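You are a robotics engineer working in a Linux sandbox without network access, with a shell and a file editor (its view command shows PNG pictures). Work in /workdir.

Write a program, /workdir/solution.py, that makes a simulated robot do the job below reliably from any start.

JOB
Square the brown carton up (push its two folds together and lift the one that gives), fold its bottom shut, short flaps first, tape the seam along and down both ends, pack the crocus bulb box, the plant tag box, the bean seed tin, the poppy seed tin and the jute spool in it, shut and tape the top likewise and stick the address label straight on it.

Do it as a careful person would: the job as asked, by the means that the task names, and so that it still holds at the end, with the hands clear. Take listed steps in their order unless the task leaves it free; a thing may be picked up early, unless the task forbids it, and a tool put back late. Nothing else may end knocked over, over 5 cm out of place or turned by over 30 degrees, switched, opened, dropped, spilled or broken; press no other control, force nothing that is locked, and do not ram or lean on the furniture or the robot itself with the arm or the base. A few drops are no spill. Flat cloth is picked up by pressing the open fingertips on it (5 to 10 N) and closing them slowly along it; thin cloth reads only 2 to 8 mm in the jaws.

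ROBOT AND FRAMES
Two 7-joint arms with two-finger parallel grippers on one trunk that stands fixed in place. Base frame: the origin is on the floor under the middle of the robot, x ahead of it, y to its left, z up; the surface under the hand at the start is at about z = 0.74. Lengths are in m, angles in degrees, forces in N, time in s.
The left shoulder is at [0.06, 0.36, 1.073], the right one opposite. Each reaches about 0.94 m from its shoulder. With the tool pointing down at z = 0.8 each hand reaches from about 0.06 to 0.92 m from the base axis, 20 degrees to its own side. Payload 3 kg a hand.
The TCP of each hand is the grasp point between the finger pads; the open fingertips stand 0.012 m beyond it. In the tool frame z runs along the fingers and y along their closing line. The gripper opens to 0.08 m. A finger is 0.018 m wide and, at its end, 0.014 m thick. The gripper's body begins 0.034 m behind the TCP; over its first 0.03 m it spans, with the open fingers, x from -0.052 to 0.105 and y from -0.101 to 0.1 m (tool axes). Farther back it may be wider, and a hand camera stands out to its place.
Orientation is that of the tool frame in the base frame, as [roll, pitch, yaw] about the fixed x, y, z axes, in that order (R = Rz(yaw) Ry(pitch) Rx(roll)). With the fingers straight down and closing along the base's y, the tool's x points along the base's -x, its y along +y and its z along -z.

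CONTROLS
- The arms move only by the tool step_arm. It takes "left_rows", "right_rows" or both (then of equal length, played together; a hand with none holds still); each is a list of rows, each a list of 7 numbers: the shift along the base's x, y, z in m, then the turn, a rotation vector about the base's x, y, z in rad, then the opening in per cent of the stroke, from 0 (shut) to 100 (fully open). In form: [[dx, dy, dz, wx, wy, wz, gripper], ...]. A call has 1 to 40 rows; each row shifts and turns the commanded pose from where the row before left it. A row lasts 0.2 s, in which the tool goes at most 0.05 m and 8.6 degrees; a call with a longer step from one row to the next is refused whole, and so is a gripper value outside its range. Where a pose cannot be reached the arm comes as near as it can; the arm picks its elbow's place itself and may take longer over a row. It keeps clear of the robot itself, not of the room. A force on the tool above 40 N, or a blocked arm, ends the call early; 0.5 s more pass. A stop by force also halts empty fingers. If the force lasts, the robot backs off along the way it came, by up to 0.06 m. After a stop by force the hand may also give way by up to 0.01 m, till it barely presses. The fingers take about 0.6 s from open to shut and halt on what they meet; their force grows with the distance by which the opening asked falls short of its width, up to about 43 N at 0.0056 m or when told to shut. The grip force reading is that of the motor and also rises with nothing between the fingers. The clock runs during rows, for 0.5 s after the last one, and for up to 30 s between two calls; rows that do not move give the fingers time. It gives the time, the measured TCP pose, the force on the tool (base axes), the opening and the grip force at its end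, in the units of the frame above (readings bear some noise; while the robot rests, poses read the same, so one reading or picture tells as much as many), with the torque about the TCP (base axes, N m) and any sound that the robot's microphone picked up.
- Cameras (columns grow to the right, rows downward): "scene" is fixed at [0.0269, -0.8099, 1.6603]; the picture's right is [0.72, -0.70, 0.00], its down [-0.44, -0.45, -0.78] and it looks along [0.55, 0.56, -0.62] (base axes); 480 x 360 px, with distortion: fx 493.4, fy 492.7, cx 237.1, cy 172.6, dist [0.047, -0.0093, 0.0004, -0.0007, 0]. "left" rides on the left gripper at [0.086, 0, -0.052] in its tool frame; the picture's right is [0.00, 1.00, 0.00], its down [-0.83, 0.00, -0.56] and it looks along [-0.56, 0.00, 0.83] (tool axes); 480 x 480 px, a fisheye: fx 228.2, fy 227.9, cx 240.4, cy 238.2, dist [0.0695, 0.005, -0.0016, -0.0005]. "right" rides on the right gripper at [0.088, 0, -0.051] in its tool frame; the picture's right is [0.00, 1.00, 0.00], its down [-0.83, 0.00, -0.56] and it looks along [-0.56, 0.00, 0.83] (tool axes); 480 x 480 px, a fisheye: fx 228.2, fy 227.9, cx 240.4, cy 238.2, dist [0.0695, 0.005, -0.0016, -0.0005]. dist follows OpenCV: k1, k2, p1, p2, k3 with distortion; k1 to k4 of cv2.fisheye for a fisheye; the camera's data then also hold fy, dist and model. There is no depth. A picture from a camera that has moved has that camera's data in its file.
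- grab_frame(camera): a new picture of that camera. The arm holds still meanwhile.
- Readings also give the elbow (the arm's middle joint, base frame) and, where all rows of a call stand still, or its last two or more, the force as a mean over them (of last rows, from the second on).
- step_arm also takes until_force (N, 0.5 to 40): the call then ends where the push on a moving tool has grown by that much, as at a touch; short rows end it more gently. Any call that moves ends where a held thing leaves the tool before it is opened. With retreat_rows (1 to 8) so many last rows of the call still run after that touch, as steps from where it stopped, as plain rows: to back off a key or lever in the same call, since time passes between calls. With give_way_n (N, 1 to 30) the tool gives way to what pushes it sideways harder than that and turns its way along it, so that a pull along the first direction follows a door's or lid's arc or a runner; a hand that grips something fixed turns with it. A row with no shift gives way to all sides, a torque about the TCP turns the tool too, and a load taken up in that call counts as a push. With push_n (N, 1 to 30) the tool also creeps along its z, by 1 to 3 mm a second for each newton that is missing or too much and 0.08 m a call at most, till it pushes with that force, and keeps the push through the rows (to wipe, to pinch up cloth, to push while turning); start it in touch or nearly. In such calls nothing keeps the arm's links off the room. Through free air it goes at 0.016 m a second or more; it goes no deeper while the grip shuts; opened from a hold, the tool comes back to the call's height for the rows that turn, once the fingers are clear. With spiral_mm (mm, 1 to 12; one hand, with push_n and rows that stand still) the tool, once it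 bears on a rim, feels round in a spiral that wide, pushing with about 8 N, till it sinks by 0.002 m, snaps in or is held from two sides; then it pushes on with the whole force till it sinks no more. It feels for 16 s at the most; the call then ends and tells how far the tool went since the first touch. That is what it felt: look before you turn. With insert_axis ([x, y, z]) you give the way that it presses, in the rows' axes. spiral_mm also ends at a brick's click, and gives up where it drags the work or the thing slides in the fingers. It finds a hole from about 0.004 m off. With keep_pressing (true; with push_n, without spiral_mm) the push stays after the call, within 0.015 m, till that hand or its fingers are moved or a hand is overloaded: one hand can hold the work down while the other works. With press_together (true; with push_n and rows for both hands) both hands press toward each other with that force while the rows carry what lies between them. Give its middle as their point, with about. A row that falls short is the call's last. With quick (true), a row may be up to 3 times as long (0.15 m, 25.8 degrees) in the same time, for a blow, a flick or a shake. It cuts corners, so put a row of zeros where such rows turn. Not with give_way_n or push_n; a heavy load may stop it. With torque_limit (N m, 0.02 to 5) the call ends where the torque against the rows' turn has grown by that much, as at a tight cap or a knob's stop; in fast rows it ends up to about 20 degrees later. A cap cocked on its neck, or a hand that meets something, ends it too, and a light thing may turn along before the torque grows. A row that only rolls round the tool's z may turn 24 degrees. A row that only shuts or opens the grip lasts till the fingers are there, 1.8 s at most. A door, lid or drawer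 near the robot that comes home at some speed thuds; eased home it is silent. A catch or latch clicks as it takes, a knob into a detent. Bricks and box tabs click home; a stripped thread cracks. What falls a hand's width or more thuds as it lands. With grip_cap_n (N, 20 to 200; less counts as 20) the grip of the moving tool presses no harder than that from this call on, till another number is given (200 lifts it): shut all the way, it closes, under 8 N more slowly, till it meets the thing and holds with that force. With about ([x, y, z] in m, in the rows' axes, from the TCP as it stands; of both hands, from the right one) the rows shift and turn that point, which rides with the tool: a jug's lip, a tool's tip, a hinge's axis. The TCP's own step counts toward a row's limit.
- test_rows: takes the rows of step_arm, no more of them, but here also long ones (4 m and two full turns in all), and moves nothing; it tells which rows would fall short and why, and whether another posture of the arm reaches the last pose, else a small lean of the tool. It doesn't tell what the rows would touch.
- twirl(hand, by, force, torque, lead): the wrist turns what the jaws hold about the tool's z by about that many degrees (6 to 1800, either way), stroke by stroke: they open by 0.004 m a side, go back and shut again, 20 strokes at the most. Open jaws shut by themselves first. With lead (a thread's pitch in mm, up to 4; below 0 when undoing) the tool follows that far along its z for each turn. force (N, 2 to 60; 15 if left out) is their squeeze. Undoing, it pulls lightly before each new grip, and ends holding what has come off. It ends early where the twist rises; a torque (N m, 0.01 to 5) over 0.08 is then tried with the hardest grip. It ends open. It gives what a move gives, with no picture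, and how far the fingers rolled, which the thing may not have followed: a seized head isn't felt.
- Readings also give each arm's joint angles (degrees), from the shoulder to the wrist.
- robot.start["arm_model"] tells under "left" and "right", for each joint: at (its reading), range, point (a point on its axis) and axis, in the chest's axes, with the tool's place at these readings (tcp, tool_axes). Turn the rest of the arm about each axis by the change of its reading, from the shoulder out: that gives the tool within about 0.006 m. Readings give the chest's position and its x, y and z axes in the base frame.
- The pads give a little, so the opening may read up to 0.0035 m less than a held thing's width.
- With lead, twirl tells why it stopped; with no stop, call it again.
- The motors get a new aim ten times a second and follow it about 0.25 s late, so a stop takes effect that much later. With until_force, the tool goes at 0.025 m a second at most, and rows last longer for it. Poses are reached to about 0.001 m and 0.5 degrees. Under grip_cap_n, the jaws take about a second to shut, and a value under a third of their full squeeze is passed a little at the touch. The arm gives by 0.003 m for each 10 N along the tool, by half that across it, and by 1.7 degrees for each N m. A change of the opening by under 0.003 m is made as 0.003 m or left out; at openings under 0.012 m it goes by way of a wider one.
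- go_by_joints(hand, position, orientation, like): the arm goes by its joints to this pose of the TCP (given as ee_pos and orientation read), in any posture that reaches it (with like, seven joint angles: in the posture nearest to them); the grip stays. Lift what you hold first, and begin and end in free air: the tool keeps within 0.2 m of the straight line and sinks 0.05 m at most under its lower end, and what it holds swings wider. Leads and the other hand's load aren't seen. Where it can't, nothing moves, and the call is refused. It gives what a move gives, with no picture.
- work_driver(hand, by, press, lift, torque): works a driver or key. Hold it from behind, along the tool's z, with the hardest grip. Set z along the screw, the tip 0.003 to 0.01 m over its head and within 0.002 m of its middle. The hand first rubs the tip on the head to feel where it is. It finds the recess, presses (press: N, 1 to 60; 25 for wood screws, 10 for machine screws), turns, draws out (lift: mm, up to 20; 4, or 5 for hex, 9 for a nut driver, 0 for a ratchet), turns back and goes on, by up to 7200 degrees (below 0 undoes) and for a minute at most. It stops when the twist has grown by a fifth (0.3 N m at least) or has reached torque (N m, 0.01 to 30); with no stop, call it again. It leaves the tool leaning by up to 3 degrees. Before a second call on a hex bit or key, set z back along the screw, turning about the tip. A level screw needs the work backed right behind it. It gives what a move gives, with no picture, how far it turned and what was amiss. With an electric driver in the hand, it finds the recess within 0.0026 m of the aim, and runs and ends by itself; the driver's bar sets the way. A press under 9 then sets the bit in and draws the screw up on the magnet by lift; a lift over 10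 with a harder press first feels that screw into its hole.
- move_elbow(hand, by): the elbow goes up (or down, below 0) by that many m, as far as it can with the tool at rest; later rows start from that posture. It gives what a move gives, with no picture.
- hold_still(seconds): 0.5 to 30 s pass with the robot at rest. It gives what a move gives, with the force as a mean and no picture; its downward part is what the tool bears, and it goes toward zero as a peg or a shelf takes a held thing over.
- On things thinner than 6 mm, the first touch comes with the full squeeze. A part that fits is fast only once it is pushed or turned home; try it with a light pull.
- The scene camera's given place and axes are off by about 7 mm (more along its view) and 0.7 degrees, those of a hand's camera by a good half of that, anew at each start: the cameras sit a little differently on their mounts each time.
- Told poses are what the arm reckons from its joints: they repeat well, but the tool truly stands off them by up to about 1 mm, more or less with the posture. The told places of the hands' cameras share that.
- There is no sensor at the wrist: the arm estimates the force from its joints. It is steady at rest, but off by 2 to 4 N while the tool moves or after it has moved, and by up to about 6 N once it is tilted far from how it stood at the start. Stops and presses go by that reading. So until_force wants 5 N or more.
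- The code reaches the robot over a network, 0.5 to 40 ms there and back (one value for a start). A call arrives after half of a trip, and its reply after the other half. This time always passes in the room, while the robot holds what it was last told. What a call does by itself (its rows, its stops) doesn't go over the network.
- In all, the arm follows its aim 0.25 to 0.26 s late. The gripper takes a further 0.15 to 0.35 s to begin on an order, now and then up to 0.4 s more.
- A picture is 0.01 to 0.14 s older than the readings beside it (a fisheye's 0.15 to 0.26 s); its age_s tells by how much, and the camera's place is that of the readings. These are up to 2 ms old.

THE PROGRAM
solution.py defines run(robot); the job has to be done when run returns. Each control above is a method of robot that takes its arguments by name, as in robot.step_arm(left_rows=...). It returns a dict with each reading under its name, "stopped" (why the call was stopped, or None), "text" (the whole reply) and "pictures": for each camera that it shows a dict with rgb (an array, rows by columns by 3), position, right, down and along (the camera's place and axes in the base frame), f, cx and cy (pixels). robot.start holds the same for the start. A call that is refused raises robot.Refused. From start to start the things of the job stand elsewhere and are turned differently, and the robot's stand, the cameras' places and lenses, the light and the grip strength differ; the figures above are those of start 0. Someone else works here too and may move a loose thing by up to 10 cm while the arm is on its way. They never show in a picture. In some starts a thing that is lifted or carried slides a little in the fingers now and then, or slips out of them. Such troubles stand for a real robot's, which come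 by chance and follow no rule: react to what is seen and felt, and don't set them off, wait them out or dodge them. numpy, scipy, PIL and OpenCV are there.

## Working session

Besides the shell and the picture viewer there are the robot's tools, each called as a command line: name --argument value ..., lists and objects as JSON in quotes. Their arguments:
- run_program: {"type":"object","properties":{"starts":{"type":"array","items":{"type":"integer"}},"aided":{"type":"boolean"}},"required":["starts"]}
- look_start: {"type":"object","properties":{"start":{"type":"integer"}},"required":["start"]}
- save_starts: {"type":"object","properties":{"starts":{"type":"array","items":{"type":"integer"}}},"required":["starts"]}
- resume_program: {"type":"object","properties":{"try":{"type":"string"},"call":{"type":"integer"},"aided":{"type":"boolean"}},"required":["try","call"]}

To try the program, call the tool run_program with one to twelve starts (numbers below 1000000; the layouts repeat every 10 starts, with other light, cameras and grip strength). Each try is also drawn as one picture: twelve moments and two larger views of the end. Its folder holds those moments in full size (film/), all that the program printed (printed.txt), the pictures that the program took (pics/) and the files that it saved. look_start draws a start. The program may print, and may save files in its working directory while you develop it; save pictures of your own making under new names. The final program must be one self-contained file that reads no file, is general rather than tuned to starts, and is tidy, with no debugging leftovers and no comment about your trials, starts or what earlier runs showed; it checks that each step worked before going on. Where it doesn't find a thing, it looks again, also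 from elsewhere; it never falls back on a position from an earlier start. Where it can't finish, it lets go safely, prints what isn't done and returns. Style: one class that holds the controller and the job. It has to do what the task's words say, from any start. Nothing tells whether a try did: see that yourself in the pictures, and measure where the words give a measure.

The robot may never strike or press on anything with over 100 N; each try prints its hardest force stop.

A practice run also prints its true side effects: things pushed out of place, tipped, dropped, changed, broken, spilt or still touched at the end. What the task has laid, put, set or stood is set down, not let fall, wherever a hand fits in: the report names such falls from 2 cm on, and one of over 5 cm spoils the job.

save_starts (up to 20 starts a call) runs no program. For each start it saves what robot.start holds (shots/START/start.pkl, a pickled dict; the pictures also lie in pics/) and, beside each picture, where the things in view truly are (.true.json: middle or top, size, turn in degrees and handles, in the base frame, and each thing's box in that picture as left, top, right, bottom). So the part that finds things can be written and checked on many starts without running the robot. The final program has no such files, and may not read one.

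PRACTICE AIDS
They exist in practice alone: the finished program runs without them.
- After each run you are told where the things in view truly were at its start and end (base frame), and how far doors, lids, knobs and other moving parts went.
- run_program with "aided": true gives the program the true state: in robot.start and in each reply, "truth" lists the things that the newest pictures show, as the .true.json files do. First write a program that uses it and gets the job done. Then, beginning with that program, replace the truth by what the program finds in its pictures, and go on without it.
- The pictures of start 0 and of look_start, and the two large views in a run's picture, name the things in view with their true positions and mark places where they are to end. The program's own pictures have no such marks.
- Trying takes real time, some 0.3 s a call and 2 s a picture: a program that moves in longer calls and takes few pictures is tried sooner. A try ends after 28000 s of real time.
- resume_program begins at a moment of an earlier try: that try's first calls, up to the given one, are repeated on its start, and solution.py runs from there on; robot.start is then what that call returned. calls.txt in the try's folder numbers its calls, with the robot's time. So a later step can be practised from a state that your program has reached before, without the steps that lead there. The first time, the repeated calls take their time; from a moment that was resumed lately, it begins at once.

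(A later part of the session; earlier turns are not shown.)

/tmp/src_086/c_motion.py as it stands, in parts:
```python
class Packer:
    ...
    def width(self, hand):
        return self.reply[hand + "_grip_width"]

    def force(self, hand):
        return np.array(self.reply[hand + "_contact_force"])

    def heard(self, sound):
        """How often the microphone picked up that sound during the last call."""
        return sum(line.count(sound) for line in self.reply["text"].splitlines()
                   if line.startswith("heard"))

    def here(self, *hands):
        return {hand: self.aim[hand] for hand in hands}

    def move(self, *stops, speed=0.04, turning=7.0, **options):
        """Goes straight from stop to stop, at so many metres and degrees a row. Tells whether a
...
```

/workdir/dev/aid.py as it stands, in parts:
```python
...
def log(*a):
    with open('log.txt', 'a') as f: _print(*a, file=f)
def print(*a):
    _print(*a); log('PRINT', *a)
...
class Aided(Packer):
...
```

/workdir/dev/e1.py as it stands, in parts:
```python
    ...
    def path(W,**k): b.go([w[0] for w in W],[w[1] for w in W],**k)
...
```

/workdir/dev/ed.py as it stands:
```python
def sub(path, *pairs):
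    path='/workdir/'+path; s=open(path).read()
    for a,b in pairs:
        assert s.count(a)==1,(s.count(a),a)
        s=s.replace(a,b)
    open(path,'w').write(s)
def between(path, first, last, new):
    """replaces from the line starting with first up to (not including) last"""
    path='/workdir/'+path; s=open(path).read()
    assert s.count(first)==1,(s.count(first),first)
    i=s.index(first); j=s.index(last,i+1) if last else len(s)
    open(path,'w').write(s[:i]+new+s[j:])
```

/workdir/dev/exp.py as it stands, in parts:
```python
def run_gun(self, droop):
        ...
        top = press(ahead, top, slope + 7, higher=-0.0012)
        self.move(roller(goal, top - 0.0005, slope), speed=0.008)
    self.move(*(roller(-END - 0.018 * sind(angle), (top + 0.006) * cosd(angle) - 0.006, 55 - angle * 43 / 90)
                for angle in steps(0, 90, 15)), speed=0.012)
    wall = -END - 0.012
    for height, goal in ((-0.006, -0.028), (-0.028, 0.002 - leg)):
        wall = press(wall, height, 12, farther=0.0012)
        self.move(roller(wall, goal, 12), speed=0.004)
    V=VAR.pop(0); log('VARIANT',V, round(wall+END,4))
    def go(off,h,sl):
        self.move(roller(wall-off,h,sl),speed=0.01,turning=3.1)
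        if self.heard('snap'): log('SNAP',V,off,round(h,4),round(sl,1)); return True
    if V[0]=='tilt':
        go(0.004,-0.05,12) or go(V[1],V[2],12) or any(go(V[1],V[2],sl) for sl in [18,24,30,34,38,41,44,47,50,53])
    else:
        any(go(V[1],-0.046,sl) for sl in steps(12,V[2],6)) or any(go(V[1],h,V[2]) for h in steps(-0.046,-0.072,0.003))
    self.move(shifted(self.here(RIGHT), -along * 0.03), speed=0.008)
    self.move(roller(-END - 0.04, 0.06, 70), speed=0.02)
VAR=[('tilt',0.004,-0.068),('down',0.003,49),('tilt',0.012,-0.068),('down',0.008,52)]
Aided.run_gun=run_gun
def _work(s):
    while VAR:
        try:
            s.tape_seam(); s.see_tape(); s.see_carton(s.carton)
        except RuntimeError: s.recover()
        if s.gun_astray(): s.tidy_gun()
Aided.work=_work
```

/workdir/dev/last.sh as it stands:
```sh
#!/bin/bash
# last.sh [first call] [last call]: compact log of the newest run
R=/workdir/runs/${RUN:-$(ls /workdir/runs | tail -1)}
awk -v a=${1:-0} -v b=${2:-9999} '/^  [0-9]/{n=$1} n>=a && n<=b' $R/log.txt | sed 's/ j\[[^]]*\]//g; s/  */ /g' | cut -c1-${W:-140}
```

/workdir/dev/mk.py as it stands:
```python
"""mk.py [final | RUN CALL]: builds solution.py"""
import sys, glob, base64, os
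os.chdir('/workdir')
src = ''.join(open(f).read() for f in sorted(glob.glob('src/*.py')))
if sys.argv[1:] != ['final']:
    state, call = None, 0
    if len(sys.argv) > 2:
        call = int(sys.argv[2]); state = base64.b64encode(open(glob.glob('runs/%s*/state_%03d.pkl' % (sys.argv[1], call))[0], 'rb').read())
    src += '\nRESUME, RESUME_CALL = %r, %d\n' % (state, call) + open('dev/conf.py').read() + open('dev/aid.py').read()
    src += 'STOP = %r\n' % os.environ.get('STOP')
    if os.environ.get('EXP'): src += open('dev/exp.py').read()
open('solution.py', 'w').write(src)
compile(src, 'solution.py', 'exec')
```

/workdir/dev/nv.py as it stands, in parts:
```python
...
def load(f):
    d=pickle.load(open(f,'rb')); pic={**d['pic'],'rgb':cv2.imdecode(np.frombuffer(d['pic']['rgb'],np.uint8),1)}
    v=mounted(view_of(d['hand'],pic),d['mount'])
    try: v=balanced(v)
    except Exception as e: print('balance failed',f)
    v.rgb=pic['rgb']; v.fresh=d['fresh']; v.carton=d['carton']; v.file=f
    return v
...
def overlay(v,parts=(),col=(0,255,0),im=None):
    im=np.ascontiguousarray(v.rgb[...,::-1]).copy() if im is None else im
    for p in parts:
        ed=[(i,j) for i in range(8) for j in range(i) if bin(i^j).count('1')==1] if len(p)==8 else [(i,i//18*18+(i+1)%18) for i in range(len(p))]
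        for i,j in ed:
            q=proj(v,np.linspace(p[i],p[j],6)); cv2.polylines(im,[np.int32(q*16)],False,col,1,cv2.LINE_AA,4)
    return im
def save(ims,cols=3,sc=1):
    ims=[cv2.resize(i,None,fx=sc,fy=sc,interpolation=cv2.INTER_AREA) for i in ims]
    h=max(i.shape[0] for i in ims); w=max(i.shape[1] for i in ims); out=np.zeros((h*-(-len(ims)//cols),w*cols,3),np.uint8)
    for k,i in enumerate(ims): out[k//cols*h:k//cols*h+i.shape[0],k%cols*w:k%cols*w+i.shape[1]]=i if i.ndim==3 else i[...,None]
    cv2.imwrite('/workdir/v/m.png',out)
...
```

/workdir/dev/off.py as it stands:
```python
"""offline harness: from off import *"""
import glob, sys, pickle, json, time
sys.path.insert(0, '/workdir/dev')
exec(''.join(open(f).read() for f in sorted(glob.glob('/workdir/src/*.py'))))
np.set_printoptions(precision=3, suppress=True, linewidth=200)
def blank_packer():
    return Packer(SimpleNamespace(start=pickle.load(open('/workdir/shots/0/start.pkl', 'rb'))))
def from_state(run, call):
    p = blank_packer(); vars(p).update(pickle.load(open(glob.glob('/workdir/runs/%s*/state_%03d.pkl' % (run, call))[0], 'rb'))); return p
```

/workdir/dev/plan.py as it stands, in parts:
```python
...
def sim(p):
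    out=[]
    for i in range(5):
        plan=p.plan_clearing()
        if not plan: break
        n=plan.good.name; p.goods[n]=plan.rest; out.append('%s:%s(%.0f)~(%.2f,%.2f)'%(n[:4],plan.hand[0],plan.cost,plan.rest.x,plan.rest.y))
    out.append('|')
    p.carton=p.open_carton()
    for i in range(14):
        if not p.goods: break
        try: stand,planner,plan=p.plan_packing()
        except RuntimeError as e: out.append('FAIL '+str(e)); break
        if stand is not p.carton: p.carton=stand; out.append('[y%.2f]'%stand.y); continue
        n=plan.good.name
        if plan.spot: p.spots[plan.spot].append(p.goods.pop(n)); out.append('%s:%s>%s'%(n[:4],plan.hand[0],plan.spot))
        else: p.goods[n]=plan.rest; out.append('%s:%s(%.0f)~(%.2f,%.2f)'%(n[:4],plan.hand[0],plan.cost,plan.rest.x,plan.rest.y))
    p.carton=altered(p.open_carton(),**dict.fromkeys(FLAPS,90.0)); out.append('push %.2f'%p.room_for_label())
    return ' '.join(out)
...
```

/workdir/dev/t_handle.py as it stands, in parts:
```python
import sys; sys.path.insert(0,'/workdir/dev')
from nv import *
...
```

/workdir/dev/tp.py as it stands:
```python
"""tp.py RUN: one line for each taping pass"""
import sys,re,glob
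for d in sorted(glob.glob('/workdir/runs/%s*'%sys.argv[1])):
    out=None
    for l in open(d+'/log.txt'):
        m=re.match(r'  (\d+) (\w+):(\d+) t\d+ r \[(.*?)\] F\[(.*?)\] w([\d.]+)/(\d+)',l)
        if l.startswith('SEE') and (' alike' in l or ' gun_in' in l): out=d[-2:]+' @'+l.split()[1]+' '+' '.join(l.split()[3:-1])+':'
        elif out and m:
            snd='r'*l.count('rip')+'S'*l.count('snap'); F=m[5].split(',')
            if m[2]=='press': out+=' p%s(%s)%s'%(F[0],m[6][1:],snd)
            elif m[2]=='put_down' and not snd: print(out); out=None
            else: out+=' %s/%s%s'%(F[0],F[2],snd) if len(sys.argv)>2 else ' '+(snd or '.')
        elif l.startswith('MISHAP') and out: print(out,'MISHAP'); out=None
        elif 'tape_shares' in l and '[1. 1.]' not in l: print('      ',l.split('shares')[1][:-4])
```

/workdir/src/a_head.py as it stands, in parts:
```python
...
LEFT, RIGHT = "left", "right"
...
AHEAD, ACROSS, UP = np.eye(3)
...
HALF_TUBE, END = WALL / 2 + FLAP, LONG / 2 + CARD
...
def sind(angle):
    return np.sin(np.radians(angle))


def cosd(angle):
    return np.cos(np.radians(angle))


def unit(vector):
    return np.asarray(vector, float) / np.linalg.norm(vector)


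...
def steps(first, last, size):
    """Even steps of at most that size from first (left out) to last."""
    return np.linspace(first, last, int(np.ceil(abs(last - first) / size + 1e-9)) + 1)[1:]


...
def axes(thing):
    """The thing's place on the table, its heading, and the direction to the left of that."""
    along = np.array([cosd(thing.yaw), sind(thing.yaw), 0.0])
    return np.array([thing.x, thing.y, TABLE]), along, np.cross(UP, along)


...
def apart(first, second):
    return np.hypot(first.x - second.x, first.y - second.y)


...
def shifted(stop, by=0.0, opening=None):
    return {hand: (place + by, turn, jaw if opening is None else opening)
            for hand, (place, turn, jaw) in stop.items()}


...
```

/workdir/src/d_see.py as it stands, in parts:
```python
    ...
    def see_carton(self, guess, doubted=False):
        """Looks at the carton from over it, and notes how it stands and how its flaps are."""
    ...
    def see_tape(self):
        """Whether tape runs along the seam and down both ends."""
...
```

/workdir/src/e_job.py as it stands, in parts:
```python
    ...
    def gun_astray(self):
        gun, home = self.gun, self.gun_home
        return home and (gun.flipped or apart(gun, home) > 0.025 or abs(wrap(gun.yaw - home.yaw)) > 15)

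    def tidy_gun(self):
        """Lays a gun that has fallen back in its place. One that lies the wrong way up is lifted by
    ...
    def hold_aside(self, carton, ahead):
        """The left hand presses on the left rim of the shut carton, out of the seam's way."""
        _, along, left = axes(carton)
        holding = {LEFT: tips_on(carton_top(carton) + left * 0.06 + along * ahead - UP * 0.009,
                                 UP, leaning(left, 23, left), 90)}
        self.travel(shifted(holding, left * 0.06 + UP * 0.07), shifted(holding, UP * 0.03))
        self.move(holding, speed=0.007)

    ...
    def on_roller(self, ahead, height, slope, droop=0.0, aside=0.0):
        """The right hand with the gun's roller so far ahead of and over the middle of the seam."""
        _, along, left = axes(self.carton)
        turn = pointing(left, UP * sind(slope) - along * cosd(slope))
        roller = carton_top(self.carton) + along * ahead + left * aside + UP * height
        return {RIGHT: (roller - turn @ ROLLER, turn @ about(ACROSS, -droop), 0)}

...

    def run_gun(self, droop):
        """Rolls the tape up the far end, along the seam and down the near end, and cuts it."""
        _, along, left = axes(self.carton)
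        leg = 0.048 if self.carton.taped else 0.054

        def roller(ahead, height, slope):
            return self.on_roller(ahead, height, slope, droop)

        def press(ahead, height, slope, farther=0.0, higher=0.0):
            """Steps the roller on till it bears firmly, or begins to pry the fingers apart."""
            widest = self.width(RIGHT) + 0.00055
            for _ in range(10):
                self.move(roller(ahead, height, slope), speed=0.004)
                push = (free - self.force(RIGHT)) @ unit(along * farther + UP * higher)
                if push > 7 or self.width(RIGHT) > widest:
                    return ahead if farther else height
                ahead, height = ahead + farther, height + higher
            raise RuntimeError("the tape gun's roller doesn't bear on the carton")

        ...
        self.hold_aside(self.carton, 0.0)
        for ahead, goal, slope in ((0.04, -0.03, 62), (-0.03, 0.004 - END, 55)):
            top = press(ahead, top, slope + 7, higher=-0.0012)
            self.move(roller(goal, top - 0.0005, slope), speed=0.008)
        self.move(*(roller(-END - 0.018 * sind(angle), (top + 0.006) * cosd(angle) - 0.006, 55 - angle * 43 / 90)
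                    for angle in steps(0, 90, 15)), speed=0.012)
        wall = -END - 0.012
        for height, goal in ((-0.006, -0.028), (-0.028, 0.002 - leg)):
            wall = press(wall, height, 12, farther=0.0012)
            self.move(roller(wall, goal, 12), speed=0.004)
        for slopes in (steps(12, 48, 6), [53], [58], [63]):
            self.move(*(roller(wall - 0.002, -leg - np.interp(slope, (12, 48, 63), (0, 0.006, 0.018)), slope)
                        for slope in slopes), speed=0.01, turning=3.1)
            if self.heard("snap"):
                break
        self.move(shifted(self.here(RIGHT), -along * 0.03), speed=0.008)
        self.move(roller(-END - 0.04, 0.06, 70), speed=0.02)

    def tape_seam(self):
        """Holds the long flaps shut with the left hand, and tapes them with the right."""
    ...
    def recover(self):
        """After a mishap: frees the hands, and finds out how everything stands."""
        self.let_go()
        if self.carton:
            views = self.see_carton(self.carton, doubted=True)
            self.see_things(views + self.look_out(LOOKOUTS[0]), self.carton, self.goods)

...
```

```bash
cd /workdir && python3 - <<'EOF'
import pickle,glob,sys
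sys.path.insert(0,'dev')
from nv import *
v=load(glob.glob('runs/088_start20/see_107*')[0]); print(v.fresh['green tape gun'])
ims=[overlay(load(glob.glob('runs/%s/see_%03d_see_tape_left.pkl'%(r,c))[0]))[60:330,110:370] for r,c in (('088_start20',171),('088_start20',259),('088_start20',336),('088_start20',490))]
ims+=[overlay(load(sorted(glob.glob('runs/%s/see_*_see_tape_left.pkl'%r))[0]))[60:330,110:370] for r in ('087_start20','086_start30','086_start35','086_start36')]
save(ims,4,1.3)
EOF
```

```text
{'name': 'green tape gun', 'centre': [0.838, -0.199, 1.106], 'size': [0.307, 0.125, 0.058], 'yaw': 103.0, 'tilt': 98, 'foot_top_z': [0.946, 1.267], 'handles': [[0.825, -0.209, 1.2]]}
```

View /workdir/v/m.png

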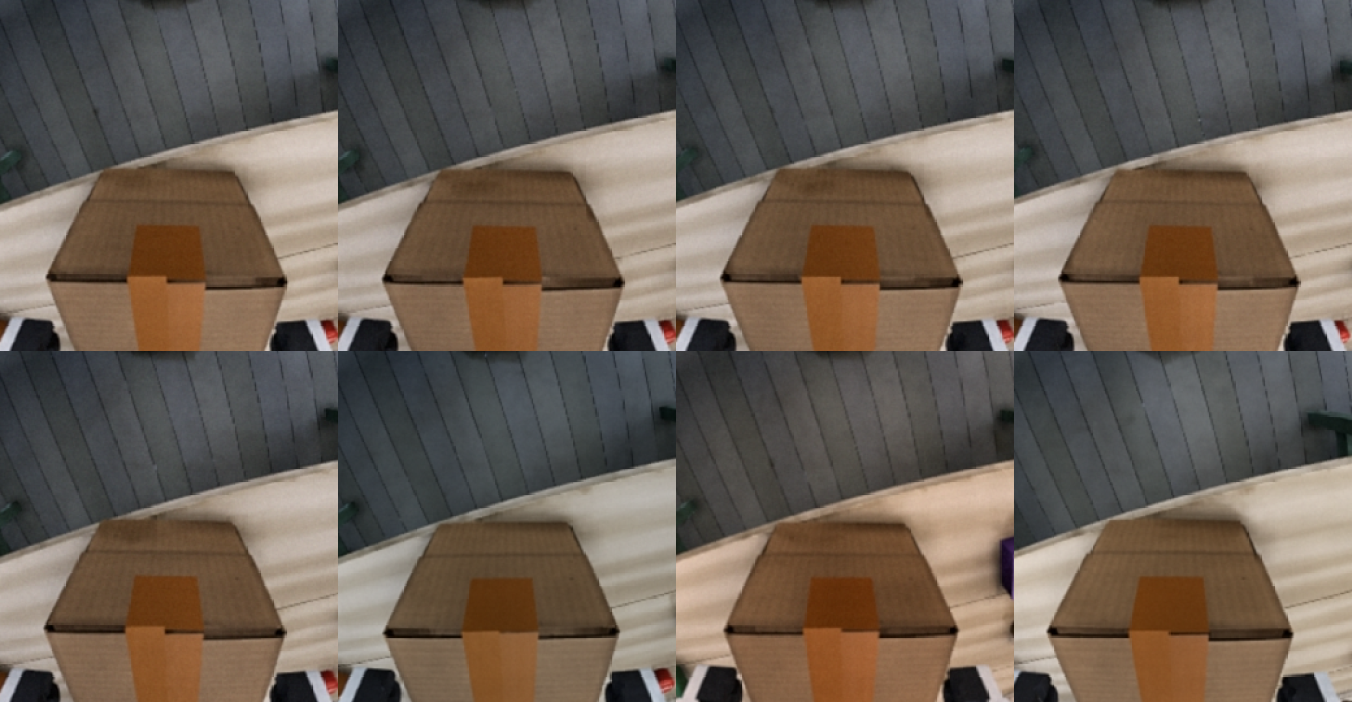

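```bash
cd /workdir && cat > /tmp/e.py <<'EOF'
import sys; sys.path.insert(0,'/workdir/dev')
from ed import *
s=open('/workdir/src/e_job.py').read()
import re,textwrap
a=s.index("    def run_gun"); b=s.index("        for slopes in (steps(12, 48, 6)")
body=textwrap.dedent(s[a:b]).replace("0.048 if self.carton.taped else 0.054","0.048").replace("range(10)","range(14)")
body=body.replace("""        wall = press(wall, height, 12, farther=0.0012)
""","""        wall = press(wall, height, 12, farther=0.0012) if height > -0.01 else wall + 0.0008
""")
exp='\n'+body+'''    V=VAR.pop(0); log('VARIANT',V, round(wall+END,4))
    def go(off,h,sl):
        self.move(roller(wall-off,h,sl),speed=0.01,turning=3.1)
        if self.heard('snap'): log('SNAP',V,off,round(h,4),round(sl,1)); return True
        return (self.force(RIGHT)-free)@along < -11
    self.move(*(roller(wall-0.010,V[0],sl) for sl in steps(12,V[1],6)),speed=0.01,turning=3.1)
    self.heard('snap') or any(go(off,V[0],V[1]) for off in steps(0.010,-0.012,0.002))
    self.move(shifted(self.here(RIGHT), -along * 0.03), speed=0.008)
    self.move(roller(-END - 0.04, 0.06, 70), speed=0.02)
VAR=[(-0.046,52),(-0.036,56),(-0.046,44),(-0.054,48)]
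Aided.run_gun=run_gun
def _work(s):
    while VAR:
        try:
            s.tape_seam(); s.see_tape(); s.see_carton(s.carton)
        except RuntimeError: s.recover()
        if s.gun_astray(): s.tidy_gun()
Aided.work=_work
'''
open('/workdir/dev/exp.py','w').write(exp)
EOF
python3 /tmp/e.py; EXP=1 python3 dev/mk.py 076_start20 92
```

```text
(no output)
```

resume_program --try "076_start20" --call 92 --aided true

```text
start 20: the program ran to its end; ended at 805 s after 309 calls; force stops 0; side effects: none; picture: runs/089_start20/film.png
truly, at the start (base frame, m): brown carton middle [0.654, -0.068, 0.742], turned -94.0 degrees; crocus bulb box middle [0.714, 0.325, 0.76], turned -13.0 degrees; brown carton inside top [0.61, -0.065, 0.818], turned -94.0 degrees; plant tag box middle [0.835, 0.181, 0.752], turned -32.0 degrees; bean seed tin middle [0.621, 0.165, 0.756], turned -88.0 degrees; poppy seed tin middle [0.894, 0.074, 0.754], turned -84.0 degrees; jute spool middle [0.742, 0.123, 0.76], turned 45.0 degrees; address label middle [0.91, -0.312, 0.815], turned -73.0 degrees; brown carton back wall middle [0.643, -0.218, 0.751], turned to 178.0 degrees (shut 90.0, open 0.0); brown carton back bottom flap middle [0.554, -0.211, 0.751], turned to 0.0 degrees (shut 90.0, open 0.0); brown carton right wall middle [0.64, -0.253, 0.744], turned to 2.0 degrees (shut 90.0, open 0.0); brown carton right bottom flap middle [0.555, -0.246, 0.744], turned to -0.0 degrees (shut 90.0, open 0.0); brown carton back top flap middle [0.731, -0.224, 0.751], turned to 0.0 degrees (shut 90.0, open 0.0); brown carton right top flap middle [0.725, -0.259, 0.744], turned to -0.0 degrees (shut 90.0, open 0.0); brown carton front bottom flap middle [0.565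, -0.062, 0.742], turned to 0.0 degrees (shut 90.0, open 0.0); brown carton left wall middle [0.657, -0.033, 0.748], turned to 2.0 degrees (shut 90.0, open 0.0)
truly, at the end (base frame, m): brown carton middle [0.62, -0.216, 0.866], turned -15.0 degrees; crocus bulb box middle [0.714, 0.325, 0.76], turned -13.0 degrees; brown carton inside top [0.64, -0.142, 0.911], turned -15.0 degrees; plant tag box middle [0.835, 0.181, 0.752], turned -32.0 degrees; bean seed tin middle [0.621, 0.165, 0.756], turned -88.0 degrees; poppy seed tin middle [0.894, 0.074, 0.754], turned -84.0 degrees; jute spool middle [0.742, 0.123, 0.76], turned 45.0 degrees; address label middle [0.91, -0.312, 0.815], turned -73.0 degrees; green tape gun middle [0.73, -0.525, 0.769], turned 24.0 degrees; brown carton back wall middle [0.666, -0.07, 0.866], turned to 92.6 degrees (shut 90.0, open 0.0); brown carton back bottom flap middle [0.656, -0.107, 0.917], turned to 90.3 degrees (shut 90.0, open 0.0); brown carton left bottom flap middle [0.571, -0.126, 0.912], turned to 91.6 degrees (shut 90.0, open 0.0); brown carton front bottom flap middle [0.63, -0.18, 0.917], turned to 90.2 degrees (shut 90.0, open 0.0); label feeder middle [0.935, -0.305, 0.777], turned -73.0 degrees; brown carton left wall middle [0.535, -0.114, 0.866], turned to 87.4 degrees (shut 90.0, open 0.0); brown carton right bottom flap middle [0.715, -0.16, 0.913], turned to 90.0 degrees (shut 90.0, open 0.0)
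truly, parts that move: brown carton back wall turns from 90 (shut) to 0 (open) degrees: 178 at the start, 92.5 to 178 on the way, 92.6 at the end; brown carton back bottom flap turns from 90 (shut) to 0 (open) degrees: 0 at the start, 0 to 90.4 on the way, 90.3 at the end; brown carton right wall turns from 90 (shut) to 0 (open) degrees: 2 at the start, 2 to 87.5 on the way, 87.4 at the end; brown carton right bottom flap turns from 90 (shut) to 0 (open) degrees: -0 at the start, -0 to 90.1 on the way, 90 at the end; brown carton back top flap turns from 90 (shut) to 0 (open) degrees: 0 at the start, -0.2 to 1.7 on the way, 0.2 at the end; brown carton right top flap turns from 90 (shut) to 0 (open) degrees: -0 at the start, -0 to 0.1 on the way, 0.1 at the end; brown carton front bottom flap turns from 90 (shut) to 0 (open) degrees: 0 at the start, 0 to 90.3 on the way, 90.2 at the end; brown carton left wall turns from 90 (shut) to 0 (open) degrees: 2 at the start, 2 to 87.5 on the way, 87.4 at the end
```

```bash
cd /workdir && L=runs/089_start20/log.txt; grep -E "VARIANT|SNAP|snap|tape_shares|MISHAP|tidy_gun call" $L | sed 's/ j\[[^]]*\]//g' | cut -c1-130; python3 dev/tp.py 089 1 | grep @ | cut -c1-10,120-400
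```

```text
VARIANT (-0.046, 52) -0.0028
  140 go:1950 t320 r [446,-86,1026] F[-2,-1,-2] w22.2/21 !! ['heard: snap']
SNAP (-0.046, 52) 0.002666666666666667 -0.046 52
SEE 158 tape_shares [0.944 1.   ] 0s
SEE 158 tape_shares [1. 1.] 0s
VARIANT (-0.036, 56) -0.0052
  215 go:1950 t455 r [457,-88,1041] F[-2,-2,-2] w22.7/22 !! ['heard: snap']
SNAP (-0.036, 56) 0.0008333333333333335 -0.036 56
SEE 233 tape_shares [0.958 1.   ] 0s
SEE 233 tape_shares [1. 1.] 0s
VARIANT (-0.046, 44) 0.0008
  293 go:1950 t590 r [438,-82,1013] F[-3,0,-1] w23.0/21 !! ['heard: snap']
SNAP (-0.046, 44) -0.004666666666666666 -0.046 44
SEE 311 tape_shares [0.962 1.   ] 0s
SEE 311 tape_shares [1. 1.] 0s
VARIANT (-0.054, 48) -0.004
  365 go:1950 t722 r [444,-87,1012] F[1,-1,-1] w22.7/20 !! ['heard: snap']
SNAP (-0.054, 48) -0.0009999999999999992 -0.054 48
MISHAP a move ended early (stopped in row 33 (right hand): the held thing left the tool; the comm [('tape_seam', 1351), ('put_down
STEP tidy_gun call 387
20 @107 [1 p1(2.1) p1(2.1) p1(2.1) p1(2.1) p-2(2.1) p-2(2.1) p-4(2.1)r p-7(2.2) -6/0r -3/0r 1/-2 3/-1 1/-2 0/-3 -2/-2S 2/-2 1/-3 2/0
20 @177 [ (4.2) p1(4.2) 1/6rr p1(4.2) p1(4.2) 3/5rr 3/-1r p0(2.7) p0(2.7) p1(2.7) p2(2.7) p-2(2.7) p-3(2.7)r -3/1 -3/0r -1/-1 0/-2 -1/-3 1/-2 1/-4 -2/-2S 2/-2 2/-2 2/-3
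20 @252 [ rr 2/0 p1(2.1) p1(2.1) p0(2.1) p-2(2.1) p-3(2.1) p-4(2.1)r p-6(2.1) p-5(2.2) p-3(2.4) p-5(2.6) p-4(2.7) -3/1rr -4/2 1/-1 1/-1 0/-2 1/-1 0/-1 -1/-1 0/-2 -1/-2 -3/-1S 4/-1 1/-1 2/-2
20 @330 [ 5rr 1/0 p1(2.1) p1(2.1) p-2(2.1) p-3(2.1)r p-3(2.1) p-6(2.2) p-7(2.6) -3/1r -5/0r 0/-4 2/-2 0/0 0/0 0/0 0/-2 1/-1S 2/-3 1/-1 2/-2
```

```bash
cd /workdir && python3 dev/tp.py 089 1 | grep @ | cut -c1-150; RUN=089_start20 dev/last.sh 174 192
```

```text
20 @107 [10.44 -0.007]: 2/-1 p7(2.2)r p8(2.2) p9(2.6) 6/-3r 4/2r p4(2.4) p3(2.4) 4/10r p3(2.4) 4/8rr p4(2.4) 2/6rr 2/-2 p1(2.1) p1(2.1) p1(2.1) p1(2.1
20 @177 [ 9.07 -0.007]: 4/0 p7(2.2)r p7(2.4) p8(2.6) p6(2.9) 6/-4r 4/2r p4(2.2) p5(2.2) p5(2.4) p6(2.7) p6(2.9) 3/8r p1(4.2) p1(4.2) 1/6rr p1(4.2) p1(
20 @252 [ 5.06 -0.007]: 0/0 p6(2.2) p6(2.2) p6(2.6)r p6(2.7) 6/-3r 5/2r p3(2.2) p2(2.2) 2/8rr p2(2.2) 2/9rr p2(2.4) 5/8rr 2/0 p1(2.1) p1(2.1) p0(2.1) 
20 @330 [ 7.956 -0.007]: 1/-1 p6(2.1)r p6(2.2) p5(2.6) p6(2.7) 4/-3r 4/2r p6(2.2) 2/7r p0(2.2) 5/6rr p4(2.2) p3(2.2) 2/5rr 1/0 p1(2.1) p1(2.1) p-2(2.1
 175 bring_gun:1283 t392 r [719,-550,810] F[2,0,-4] w22.1/21 
 176 bring_gun:1284 t400 r [826,-199,1134] F[2,-4,-2] w22.1/21 
SEE 177 gun_in_hand [ 9.07 -0.007] 0s
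 178 run_gun:1928 t402 r [812,-196,1038] F[4,-3,0] w22.1/21 
 179 press:1921 t404 r [790,-190,1040] F[7,-4,-2] w22.2/21 !! ['heard: rip']
 180 press:1921 t404 r [788,-189,1039] F[7,-4,-2] w22.4/21 
 181 press:1921 t405 r [785,-188,1039] F[8,-4,-1] w22.6/21 
 182 press:1921 t406 r [782,-187,1040] F[6,-4,-3] w22.9/21 
 183 run_gun:1931 t408 r [782,-187,1085] F[6,-4,-4] w23.0/21 !! ['heard: rip']
 184 run_gun:1932 t413 r [714,-166,1099] F[4,-2,2] w22.2/21 !! ['heard: rip']
 185 press:1921 t414 r [715,-166,1099] F[4,-2,3] w22.2/21 
 186 press:1921 t414 r [714,-166,1099] F[5,-3,5] w22.2/20 
 187 press:1921 t415 r [714,-166,1099] F[5,-4,6] w22.4/21 
 188 press:1921 t416 r [714,-166,1095] F[6,-4,4] w22.7/21 
 189 press:1921 t416 r [715,-166,1093] F[6,-4,4] w22.9/21 
 190 run_gun:1935 t419 r [649,-146,1096] F[3,-2,8] w24.2/21 !! ['heard: rip']
 191 run_gun:1936 t420 l [553,-114,962] F[0,-1,0] w43.8/0 
 192 run_gun:1937 t422 l [597,28,983] F[-1,-1,0] w43.8/0 
```

```bash
cd /workdir && cat > /tmp/e.py <<'EOF'
import sys; sys.path.insert(0,'/workdir/dev')
from ed import *
between('src/e_job.py', "    def run_gun(self, droop):", "    def tape_seam(self):", '''    def run_gun(self, droop):
        """Rolls the tape up the far end, along the seam and down the near end, and cuts it."""
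        _, along, left = axes(self.carton)
        leg = 0.048 if self.carton.taped else 0.052

        def roller(ahead, height, slope):
            return self.on_roller(ahead, height, slope, droop)

        def press(ahead, height, slope, farther=0.0, higher=0.0):
            """Steps the roller on till it bears firmly, or begins to pry the fingers apart."""
            for _ in range(16):
                self.move(roller(ahead, height, slope), speed=0.004)
                push = (free - self.force(RIGHT)) @ unit(along * farther + UP * higher)
                if push > 7 or self.width(RIGHT) > unpried + 0.00045:
                    return ahead if farther else height
                ahead, height = ahead + farther, height + higher
            raise RuntimeError("the tape gun's roller doesn't bear on the carton")

        self.move(roller(END + 0.034, -leg, 92), speed=0.02)
        free = self.force(RIGHT)
        self.move(roller(END + 0.024, -leg, 92), speed=0.004)
        free, unpried = (free + self.force(RIGHT)) / 2, self.width(RIGHT)
        wall = press(END + 0.006, -leg, 92, farther=-0.003)
        self.move(roller(wall, -0.002, 92), speed=0.005)
        self.move(*(roller(END - 0.004 + 0.007 * cosd(angle), 0.009 * sind(angle), 92 - angle / 4)
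                    for angle in (30, 60, 90)), speed=0.004)

        unpried = self.width(RIGHT)
        top = press(END - 0.008, 0.008, 70, higher=-0.0012)
        self.move(roller(0.04, top, 70), speed=0.008)
        self.move(shifted(self.here(LEFT), UP * 0.04), speed=0.008)
        self.move(shifted(self.here(LEFT), left * 0.15 + UP * 0.02))
        self.hold_aside(self.carton, 0.0)
        for ahead, goal, slope in ((0.04, -0.03, 63), (-0.03, 0.004 - END, 56)):
            top = press(ahead, top, slope + 7, higher=-0.0012)
            self.move(roller(goal, top - 0.0005, slope), speed=0.008)
        self.move(*(roller(-END - 0.018 * sind(angle), (top + 0.006) * cosd(angle) - 0.006, 56 - angle * 44 / 90)
                    for angle in steps(0, 90, 15)), speed=0.012)

        wall, unpried = -END - 0.011, self.width(RIGHT)
        for height, goal in ((-0.006, -0.028), (-0.028, 0.002 - leg)):
            wall = press(wall, height, 12, farther=0.0012)
            self.move(roller(wall, goal, 12), speed=0.004)
        self.move(*(roller(wall - 0.008, -0.044, slope) for slope in steps(12, 52, 6)), speed=0.01, turning=3.1)
        for ahead in steps(wall - 0.008, wall + 0.014, 0.002):
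            if self.heard("snap") or (free - self.force(RIGHT)) @ along > 11:
                break
            self.move(roller(ahead, -0.044, 52), speed=0.004)
        self.move(roller(-END - 0.04, -0.044, 52), speed=0.008)
        self.move(roller(-END - 0.04, 0.08, 70), speed=0.02)

''')
EOF
python3 /tmp/e.py
python3 - <<'EOF'
import sys; sys.path.insert(0,'/workdir/dev')
from nv import *
import re
for k in (37,31,33):
    for l in open('/workdir/runs/086_start%d/log.txt'%k):
        if re.search(r'^MISHAP|find_gun| gun ',l) and ('MISHAP' in l or 'SEE' in l): print(k,l[:150].rstrip())
EOF
```

```text
37 SEE 9 gun  (0.728,-0.520,7) m0.89 no truth 1s
37 SEE 103 gun  (0.727,-0.519,7) m0.88 err 3,-1,0 0s
37 SEE 105 fitted gun m0.94 d1 0s
37 SEE 147 gun  (0.730,-0.518,8) m0.85 err 1,0,1 0s
37 MISHAP a move ended early (stopped in row 6 (left hand): the held thing left the tool; the comman [('pack_one', 1581), ('move_good', 1848), ('move_goo
37 SEE 261 gun  (0.733,-0.518,8) m0.84 no truth 1s
37 SEE 363 gun  (0.730,-0.518,8) m0.89 err 1,-0,1 0s
37 SEE 365 fitted gun m0.95 d1 0s
37 MISHAP a move ended early (stopped in row 11 (right hand): the held thing left the tool; the comm [('tape_seam', 1295)]
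37 SEE 388 gun  (0.792,-0.646,80) m0.77 err 5,-0,1 2s
37 SEE 391 gun  (0.786,-0.644,80) m0.86 err -1,1,1 0s
37 SEE 393 fitted gun m0.91 d1 0s
37 MISHAP a move ended early (stopped in row 7 (right hand): the held thing left the tool; the comma [('tidy_gun', 1251), ('put_down', 861)]
37 SEE 413 gun  (0.837,-0.683,97) m0.75 no truth 2s
37 MISHAP a move ended early (out of reach) [('tidy_gun', 1248), ('reach_for_gun', 1204)]
37 SEE 430 gun  (0.837,-0.683,97) m0.75 no truth 2s
37 MISHAP a move ended early (out of reach) [('tidy_gun', 1248), ('reach_for_gun', 1204)]
37 SEE 447 gun  (0.837,-0.683,97) m0.75 no truth 2s
37 MISHAP a move ended early (out of reach) [('tidy_gun', 1248), ('reach_for_gun', 1204)]
37 SEE 464 gun  (0.837,-0.682,97) m0.74 no truth 2s
37 MISHAP a move ended early (out of reach) [('tidy_gun', 1248), ('reach_for_gun', 1204)]
37 SEE 482 gun  (0.837,-0.683,97) m0.76 no truth 2s
37 MISHAP a move ended early (out of reach) [('tidy_gun', 1248), ('reach_for_gun', 1204)]
37 SEE 499 gun  (0.837,-0.683,97) m0.76 no truth 2s
37 MISHAP a move ended early (out of reach) [('tidy_gun', 1248), ('reach_for_gun', 1204)]
31 SEE 9 gun  (0.704,-0.502,5) m0.87 no truth 1s
31 SEE 111 gun  (0.705,-0.503,5) m0.89 err 1,-0,0 0s
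31 SEE 113 fitted gun m0.92 d1 0s
31 MISHAP a move ended early (stopped in row 30 (right hand): the held thing left the tool; the comm [('tape_seam', 1322), ('put_down', 861)]
31 SEE 161 gun green tape gun NONE 3s
31 SEE 164 gun  (0.631,-0.530,48) m0.63 no truth FLIPPED 2s
31 SEE 167 gun  (0.627,-0.529,49) m0.66 err 1,1,-0 TILT 176 FLIPPED 0s
31 SEE 169 fitted gun m0.56 d3 0s
31 MISHAP a move ended early (stopped in row 7 (right hand): the held thing left the tool; the comma [('tidy_gun', 1241)]
31 SEE 187 gun green tape gun NONE 3s
31 SEE 190 gun  (0.603,-0.523,45) m0.61 no truth FLIPPED 2s
31 SEE 193 gun  (0.602,-0.525,46) m0.68 err -0,3,0 TILT 176 FLIPPED 0s
31 SEE 195 fitted gun m0.54 d3 0s
31 SEE 205 gun  (0.721,-0.508,6) m0.93 err -2,-1,0 0s
31 SEE 368 gun  (0.724,-0.507,7) m0.90 no truth 0s
31 SEE 370 fitted gun m0.92 d2 0s
31 SEE 406 gun  (0.706,-0.504,6) m0.89 err 0,-0,1 0s
33 SEE 9 gun  (0.704,-0.487,-1) m0.85 no truth 1s
33 MISHAP a move ended early (stopped in row 3 (right hand): the held thing left the tool; the comma [('clear_lane', 1576), ('move_good', 1848), ('move_g
33 SEE 32 gun  (0.702,-0.487,-0) m0.82 err 0,2,1 1s
33 SEE 132 gun  (0.705,-0.487,-1) m0.80 err 3,1,0 0s
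33 SEE 134 fitted gun m0.91 d1 0s
33 MISHAP the tape gun has slid in the fingers [('tape_seam', 1298)]
33 SEE 163 gun  (0.707,-0.487,-1) m0.67 no truth 2s
33 SEE 167 gun  (0.707,-0.488,-1) m0.78 err 2,-0,0 0s
33 SEE 169 fitted gun m0.92 d0 0s
33 MISHAP a move ended early (stopped in row 26 (right hand): the held thing left the tool; the comm [('tape_seam', 1322), ('put_down', 861)]
33 SEE 220 gun  (0.749,-0.555,7) m0.79 no truth 2s
33 SEE 223 gun  (0.750,-0.555,7) m0.77 err 3,2,1 0s
33 SEE 225 fitted gun m0.89 d0 0s
33 MISHAP a move ended early (stopped in row 11 (right hand): the held thing left the tool; the comm [('tidy_gun', 1251), ('put_down', 861)]
33 SEE 245 gun  (0.715,-0.533,9) m0.73 no truth 2s
33 SEE 248 gun  (0.715,-0.532,9) m0.81 err 2,2,1 0s
33 SEE 250 fitted gun m0.92 d1 0s
33 SEE 259 gun  (0.702,-0.486,-1) m0.80 err 0,1,0 0s
33 SEE 270 gun  (0.704,-0.486,-0) m0.77 err 2,1,1 0s
33 SEE 272 fitted gun m0.92 d1 0s
33 SEE 310 gun  (0.715,-0.486,-1) m0.79 err 2,1,0 0s
33 MISHAP a move ended early (stopped in row 3 (left hand): the held thing left the tool; the comman [('pack_one', 1581), ('move_good', 1848), ('move_goo
33 SEE 419 gun  (0.713,-0.486,-0) m0.81 err 0,1,1 1s
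33 MISHAP a move ended early (stopped in row 4 (left hand): the held thing left the tool; the comman [('pack_one', 1581), ('move_good', 1848), ('move_goo
33 SEE 443 gun  (0.716,-0.486,-0) m0.81 err 3,1,1 1s
33 SEE 535 gun  (0.715,-0.486,-0) m0.83 no truth 0s
33 SEE 537 fitted gun m0.92 d0 0s
33 SEE 578 gun  (0.709,-0.486,-0) m0.87 err 1,-0,-0 0s
```

```bash
cd /workdir && for f in runs/07[3-9]*/log.txt runs/08*/log.txt; do grep -B1 "left the tool" $f | grep -A0 -E "^  [0-9]+ .*left the tool" | sed "s|^|$(echo $f | cut -c6-16) |" ; done | sed 's/ j\[[^]]*\]//g; s/!! .*in row/row/; s/(.. *hand.*//; s/(right hand.*//; s/(left hand.*//' | cut -c1-120
```

```text
073_start10   267 put_down:400 t574 l [745,110,931] F[2,1,-1] w29.7 row 6 
073_start10 --
073_start10   294 put_down:400 t603 l [768,89,912] F[1,2,-2] w13.1 row 5 
073_start17   225 put_down:400 t504 l [736,117,910] F[-2,-1,1] w9.4 row 5 
074_start15   54 exp:1285 t66 r [799,-507,886] F[-1,-1,1] w0.0 row 5 
076_start20   349 tape_seam:1240 t802 r [710,-554,1000] F[0,1,1] w0.0 row 7 
076_start23   22 put_down:848 t44 r [847,-219,981] F[-2,0,0] w23.9 row 8 
076_start23 --
076_start23   141 tape_seam:1239 t339 r [703,-486,811] F[-1,1,0] w0.0 row 4 
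084_start20   119 tidy_gun:1241 t298 r [640,-593,830] F[0,0,-1] w0.0/16 row 6 
086_start30   260 put_down:861 t606 l [765,129,943] F[-2,0,1] w33.5/0 row 6 
086_start31   146 put_down:861 t371 r [709,-502,842] F[0,-1,2] w0.0/33 row 30 
086_start31 --
086_start31   173 tidy_gun:1241 t429 r [571,-593,834] F[-1,0,1] w20.2/0 row 7 
086_start32   118 tape_seam:1294 t299 r [713,-533,811] F[0,0,0] w0.0/16 row 4 
086_start32 --
086_start32   415 put_down:860 t940 l [614,165,807] F[-1,-1,1] w31.9/0 row 3 
086_start32 --
086_start32   466 put_down:860 t1033 l [602,262,791] F[-2,1,0] w24.9/0 row 3 
086_start32 --
086_start32   502 put_down:861 t1102 l [603,263,964] F[-3,0,0] w0.0/17 row 7 
086_start32 --
086_start32   712 put_down:861 t1547 r [711,-535,850] F[-1,0,1] w0.0/17 row 34 
086_start33   17 put_down:860 t34 r [891,-127,806] F[1,0,-1] w20.7/0 row 3 
086_start33 --
086_start33   205 put_down:861 t493 r [707,-488,952] F[-1,-1,-1] w0.0/18 row 26 
086_start33 --
086_start33   230 put_down:861 t549 r [701,-487,927] F[-2,0,0] w0.0/18 row 11 
086_start33 --
086_start33   404 put_down:860 t914 l [784,294,795] F[1,-2,-2] w35.2/0 row 3 
086_start33 --
086_start33   428 put_down:861 t961 l [768,303,897] F[3,-3,0] w18.8/0 row 4 
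086_start34   273 put_down:861 t643 r [671,-466,910] F[0,0,-2] w19.9/0 row 4 
086_start34 --
086_start34   297 put_down:861 t691 r [649,-314,980] F[1,0,-2] w14.0/0 row 12 
086_start37   246 put_down:861 t583 l [738,117,951] F[-1,-1,0] w35.3/0 row 6 
086_start37 --
086_start37   373 tape_seam:1295 t843 r [732,-494,1048] F[-1,0,-1] w0.0/19 row 11 
086_start37 --
086_start37   398 put_down:861 t888 r [779,-637,979] F[-1,0,0] w0.0/19 row 7 
086_start38   264 put_down:861 t604 l [892,137,924] F[2,1,0] w26.1/0 row 5 
086_start39   183 put_down:861 t451 l [623,226,980] F[-1,0,1] w18.0/0 row 13 
086_start39 --
086_start39   371 tape_seam:1295 t851 r [792,-427,932] F[0,-1,0] w0.0/27 row 5 
087_start20   385 put_down:871 t785 r [714,-553,954] F[2,0,2] w0.0/17 row 28 
089_start20   372 put_down:871 t740 r [714,-554,836] F[2,1,0] w0.0/16 row 33 
```

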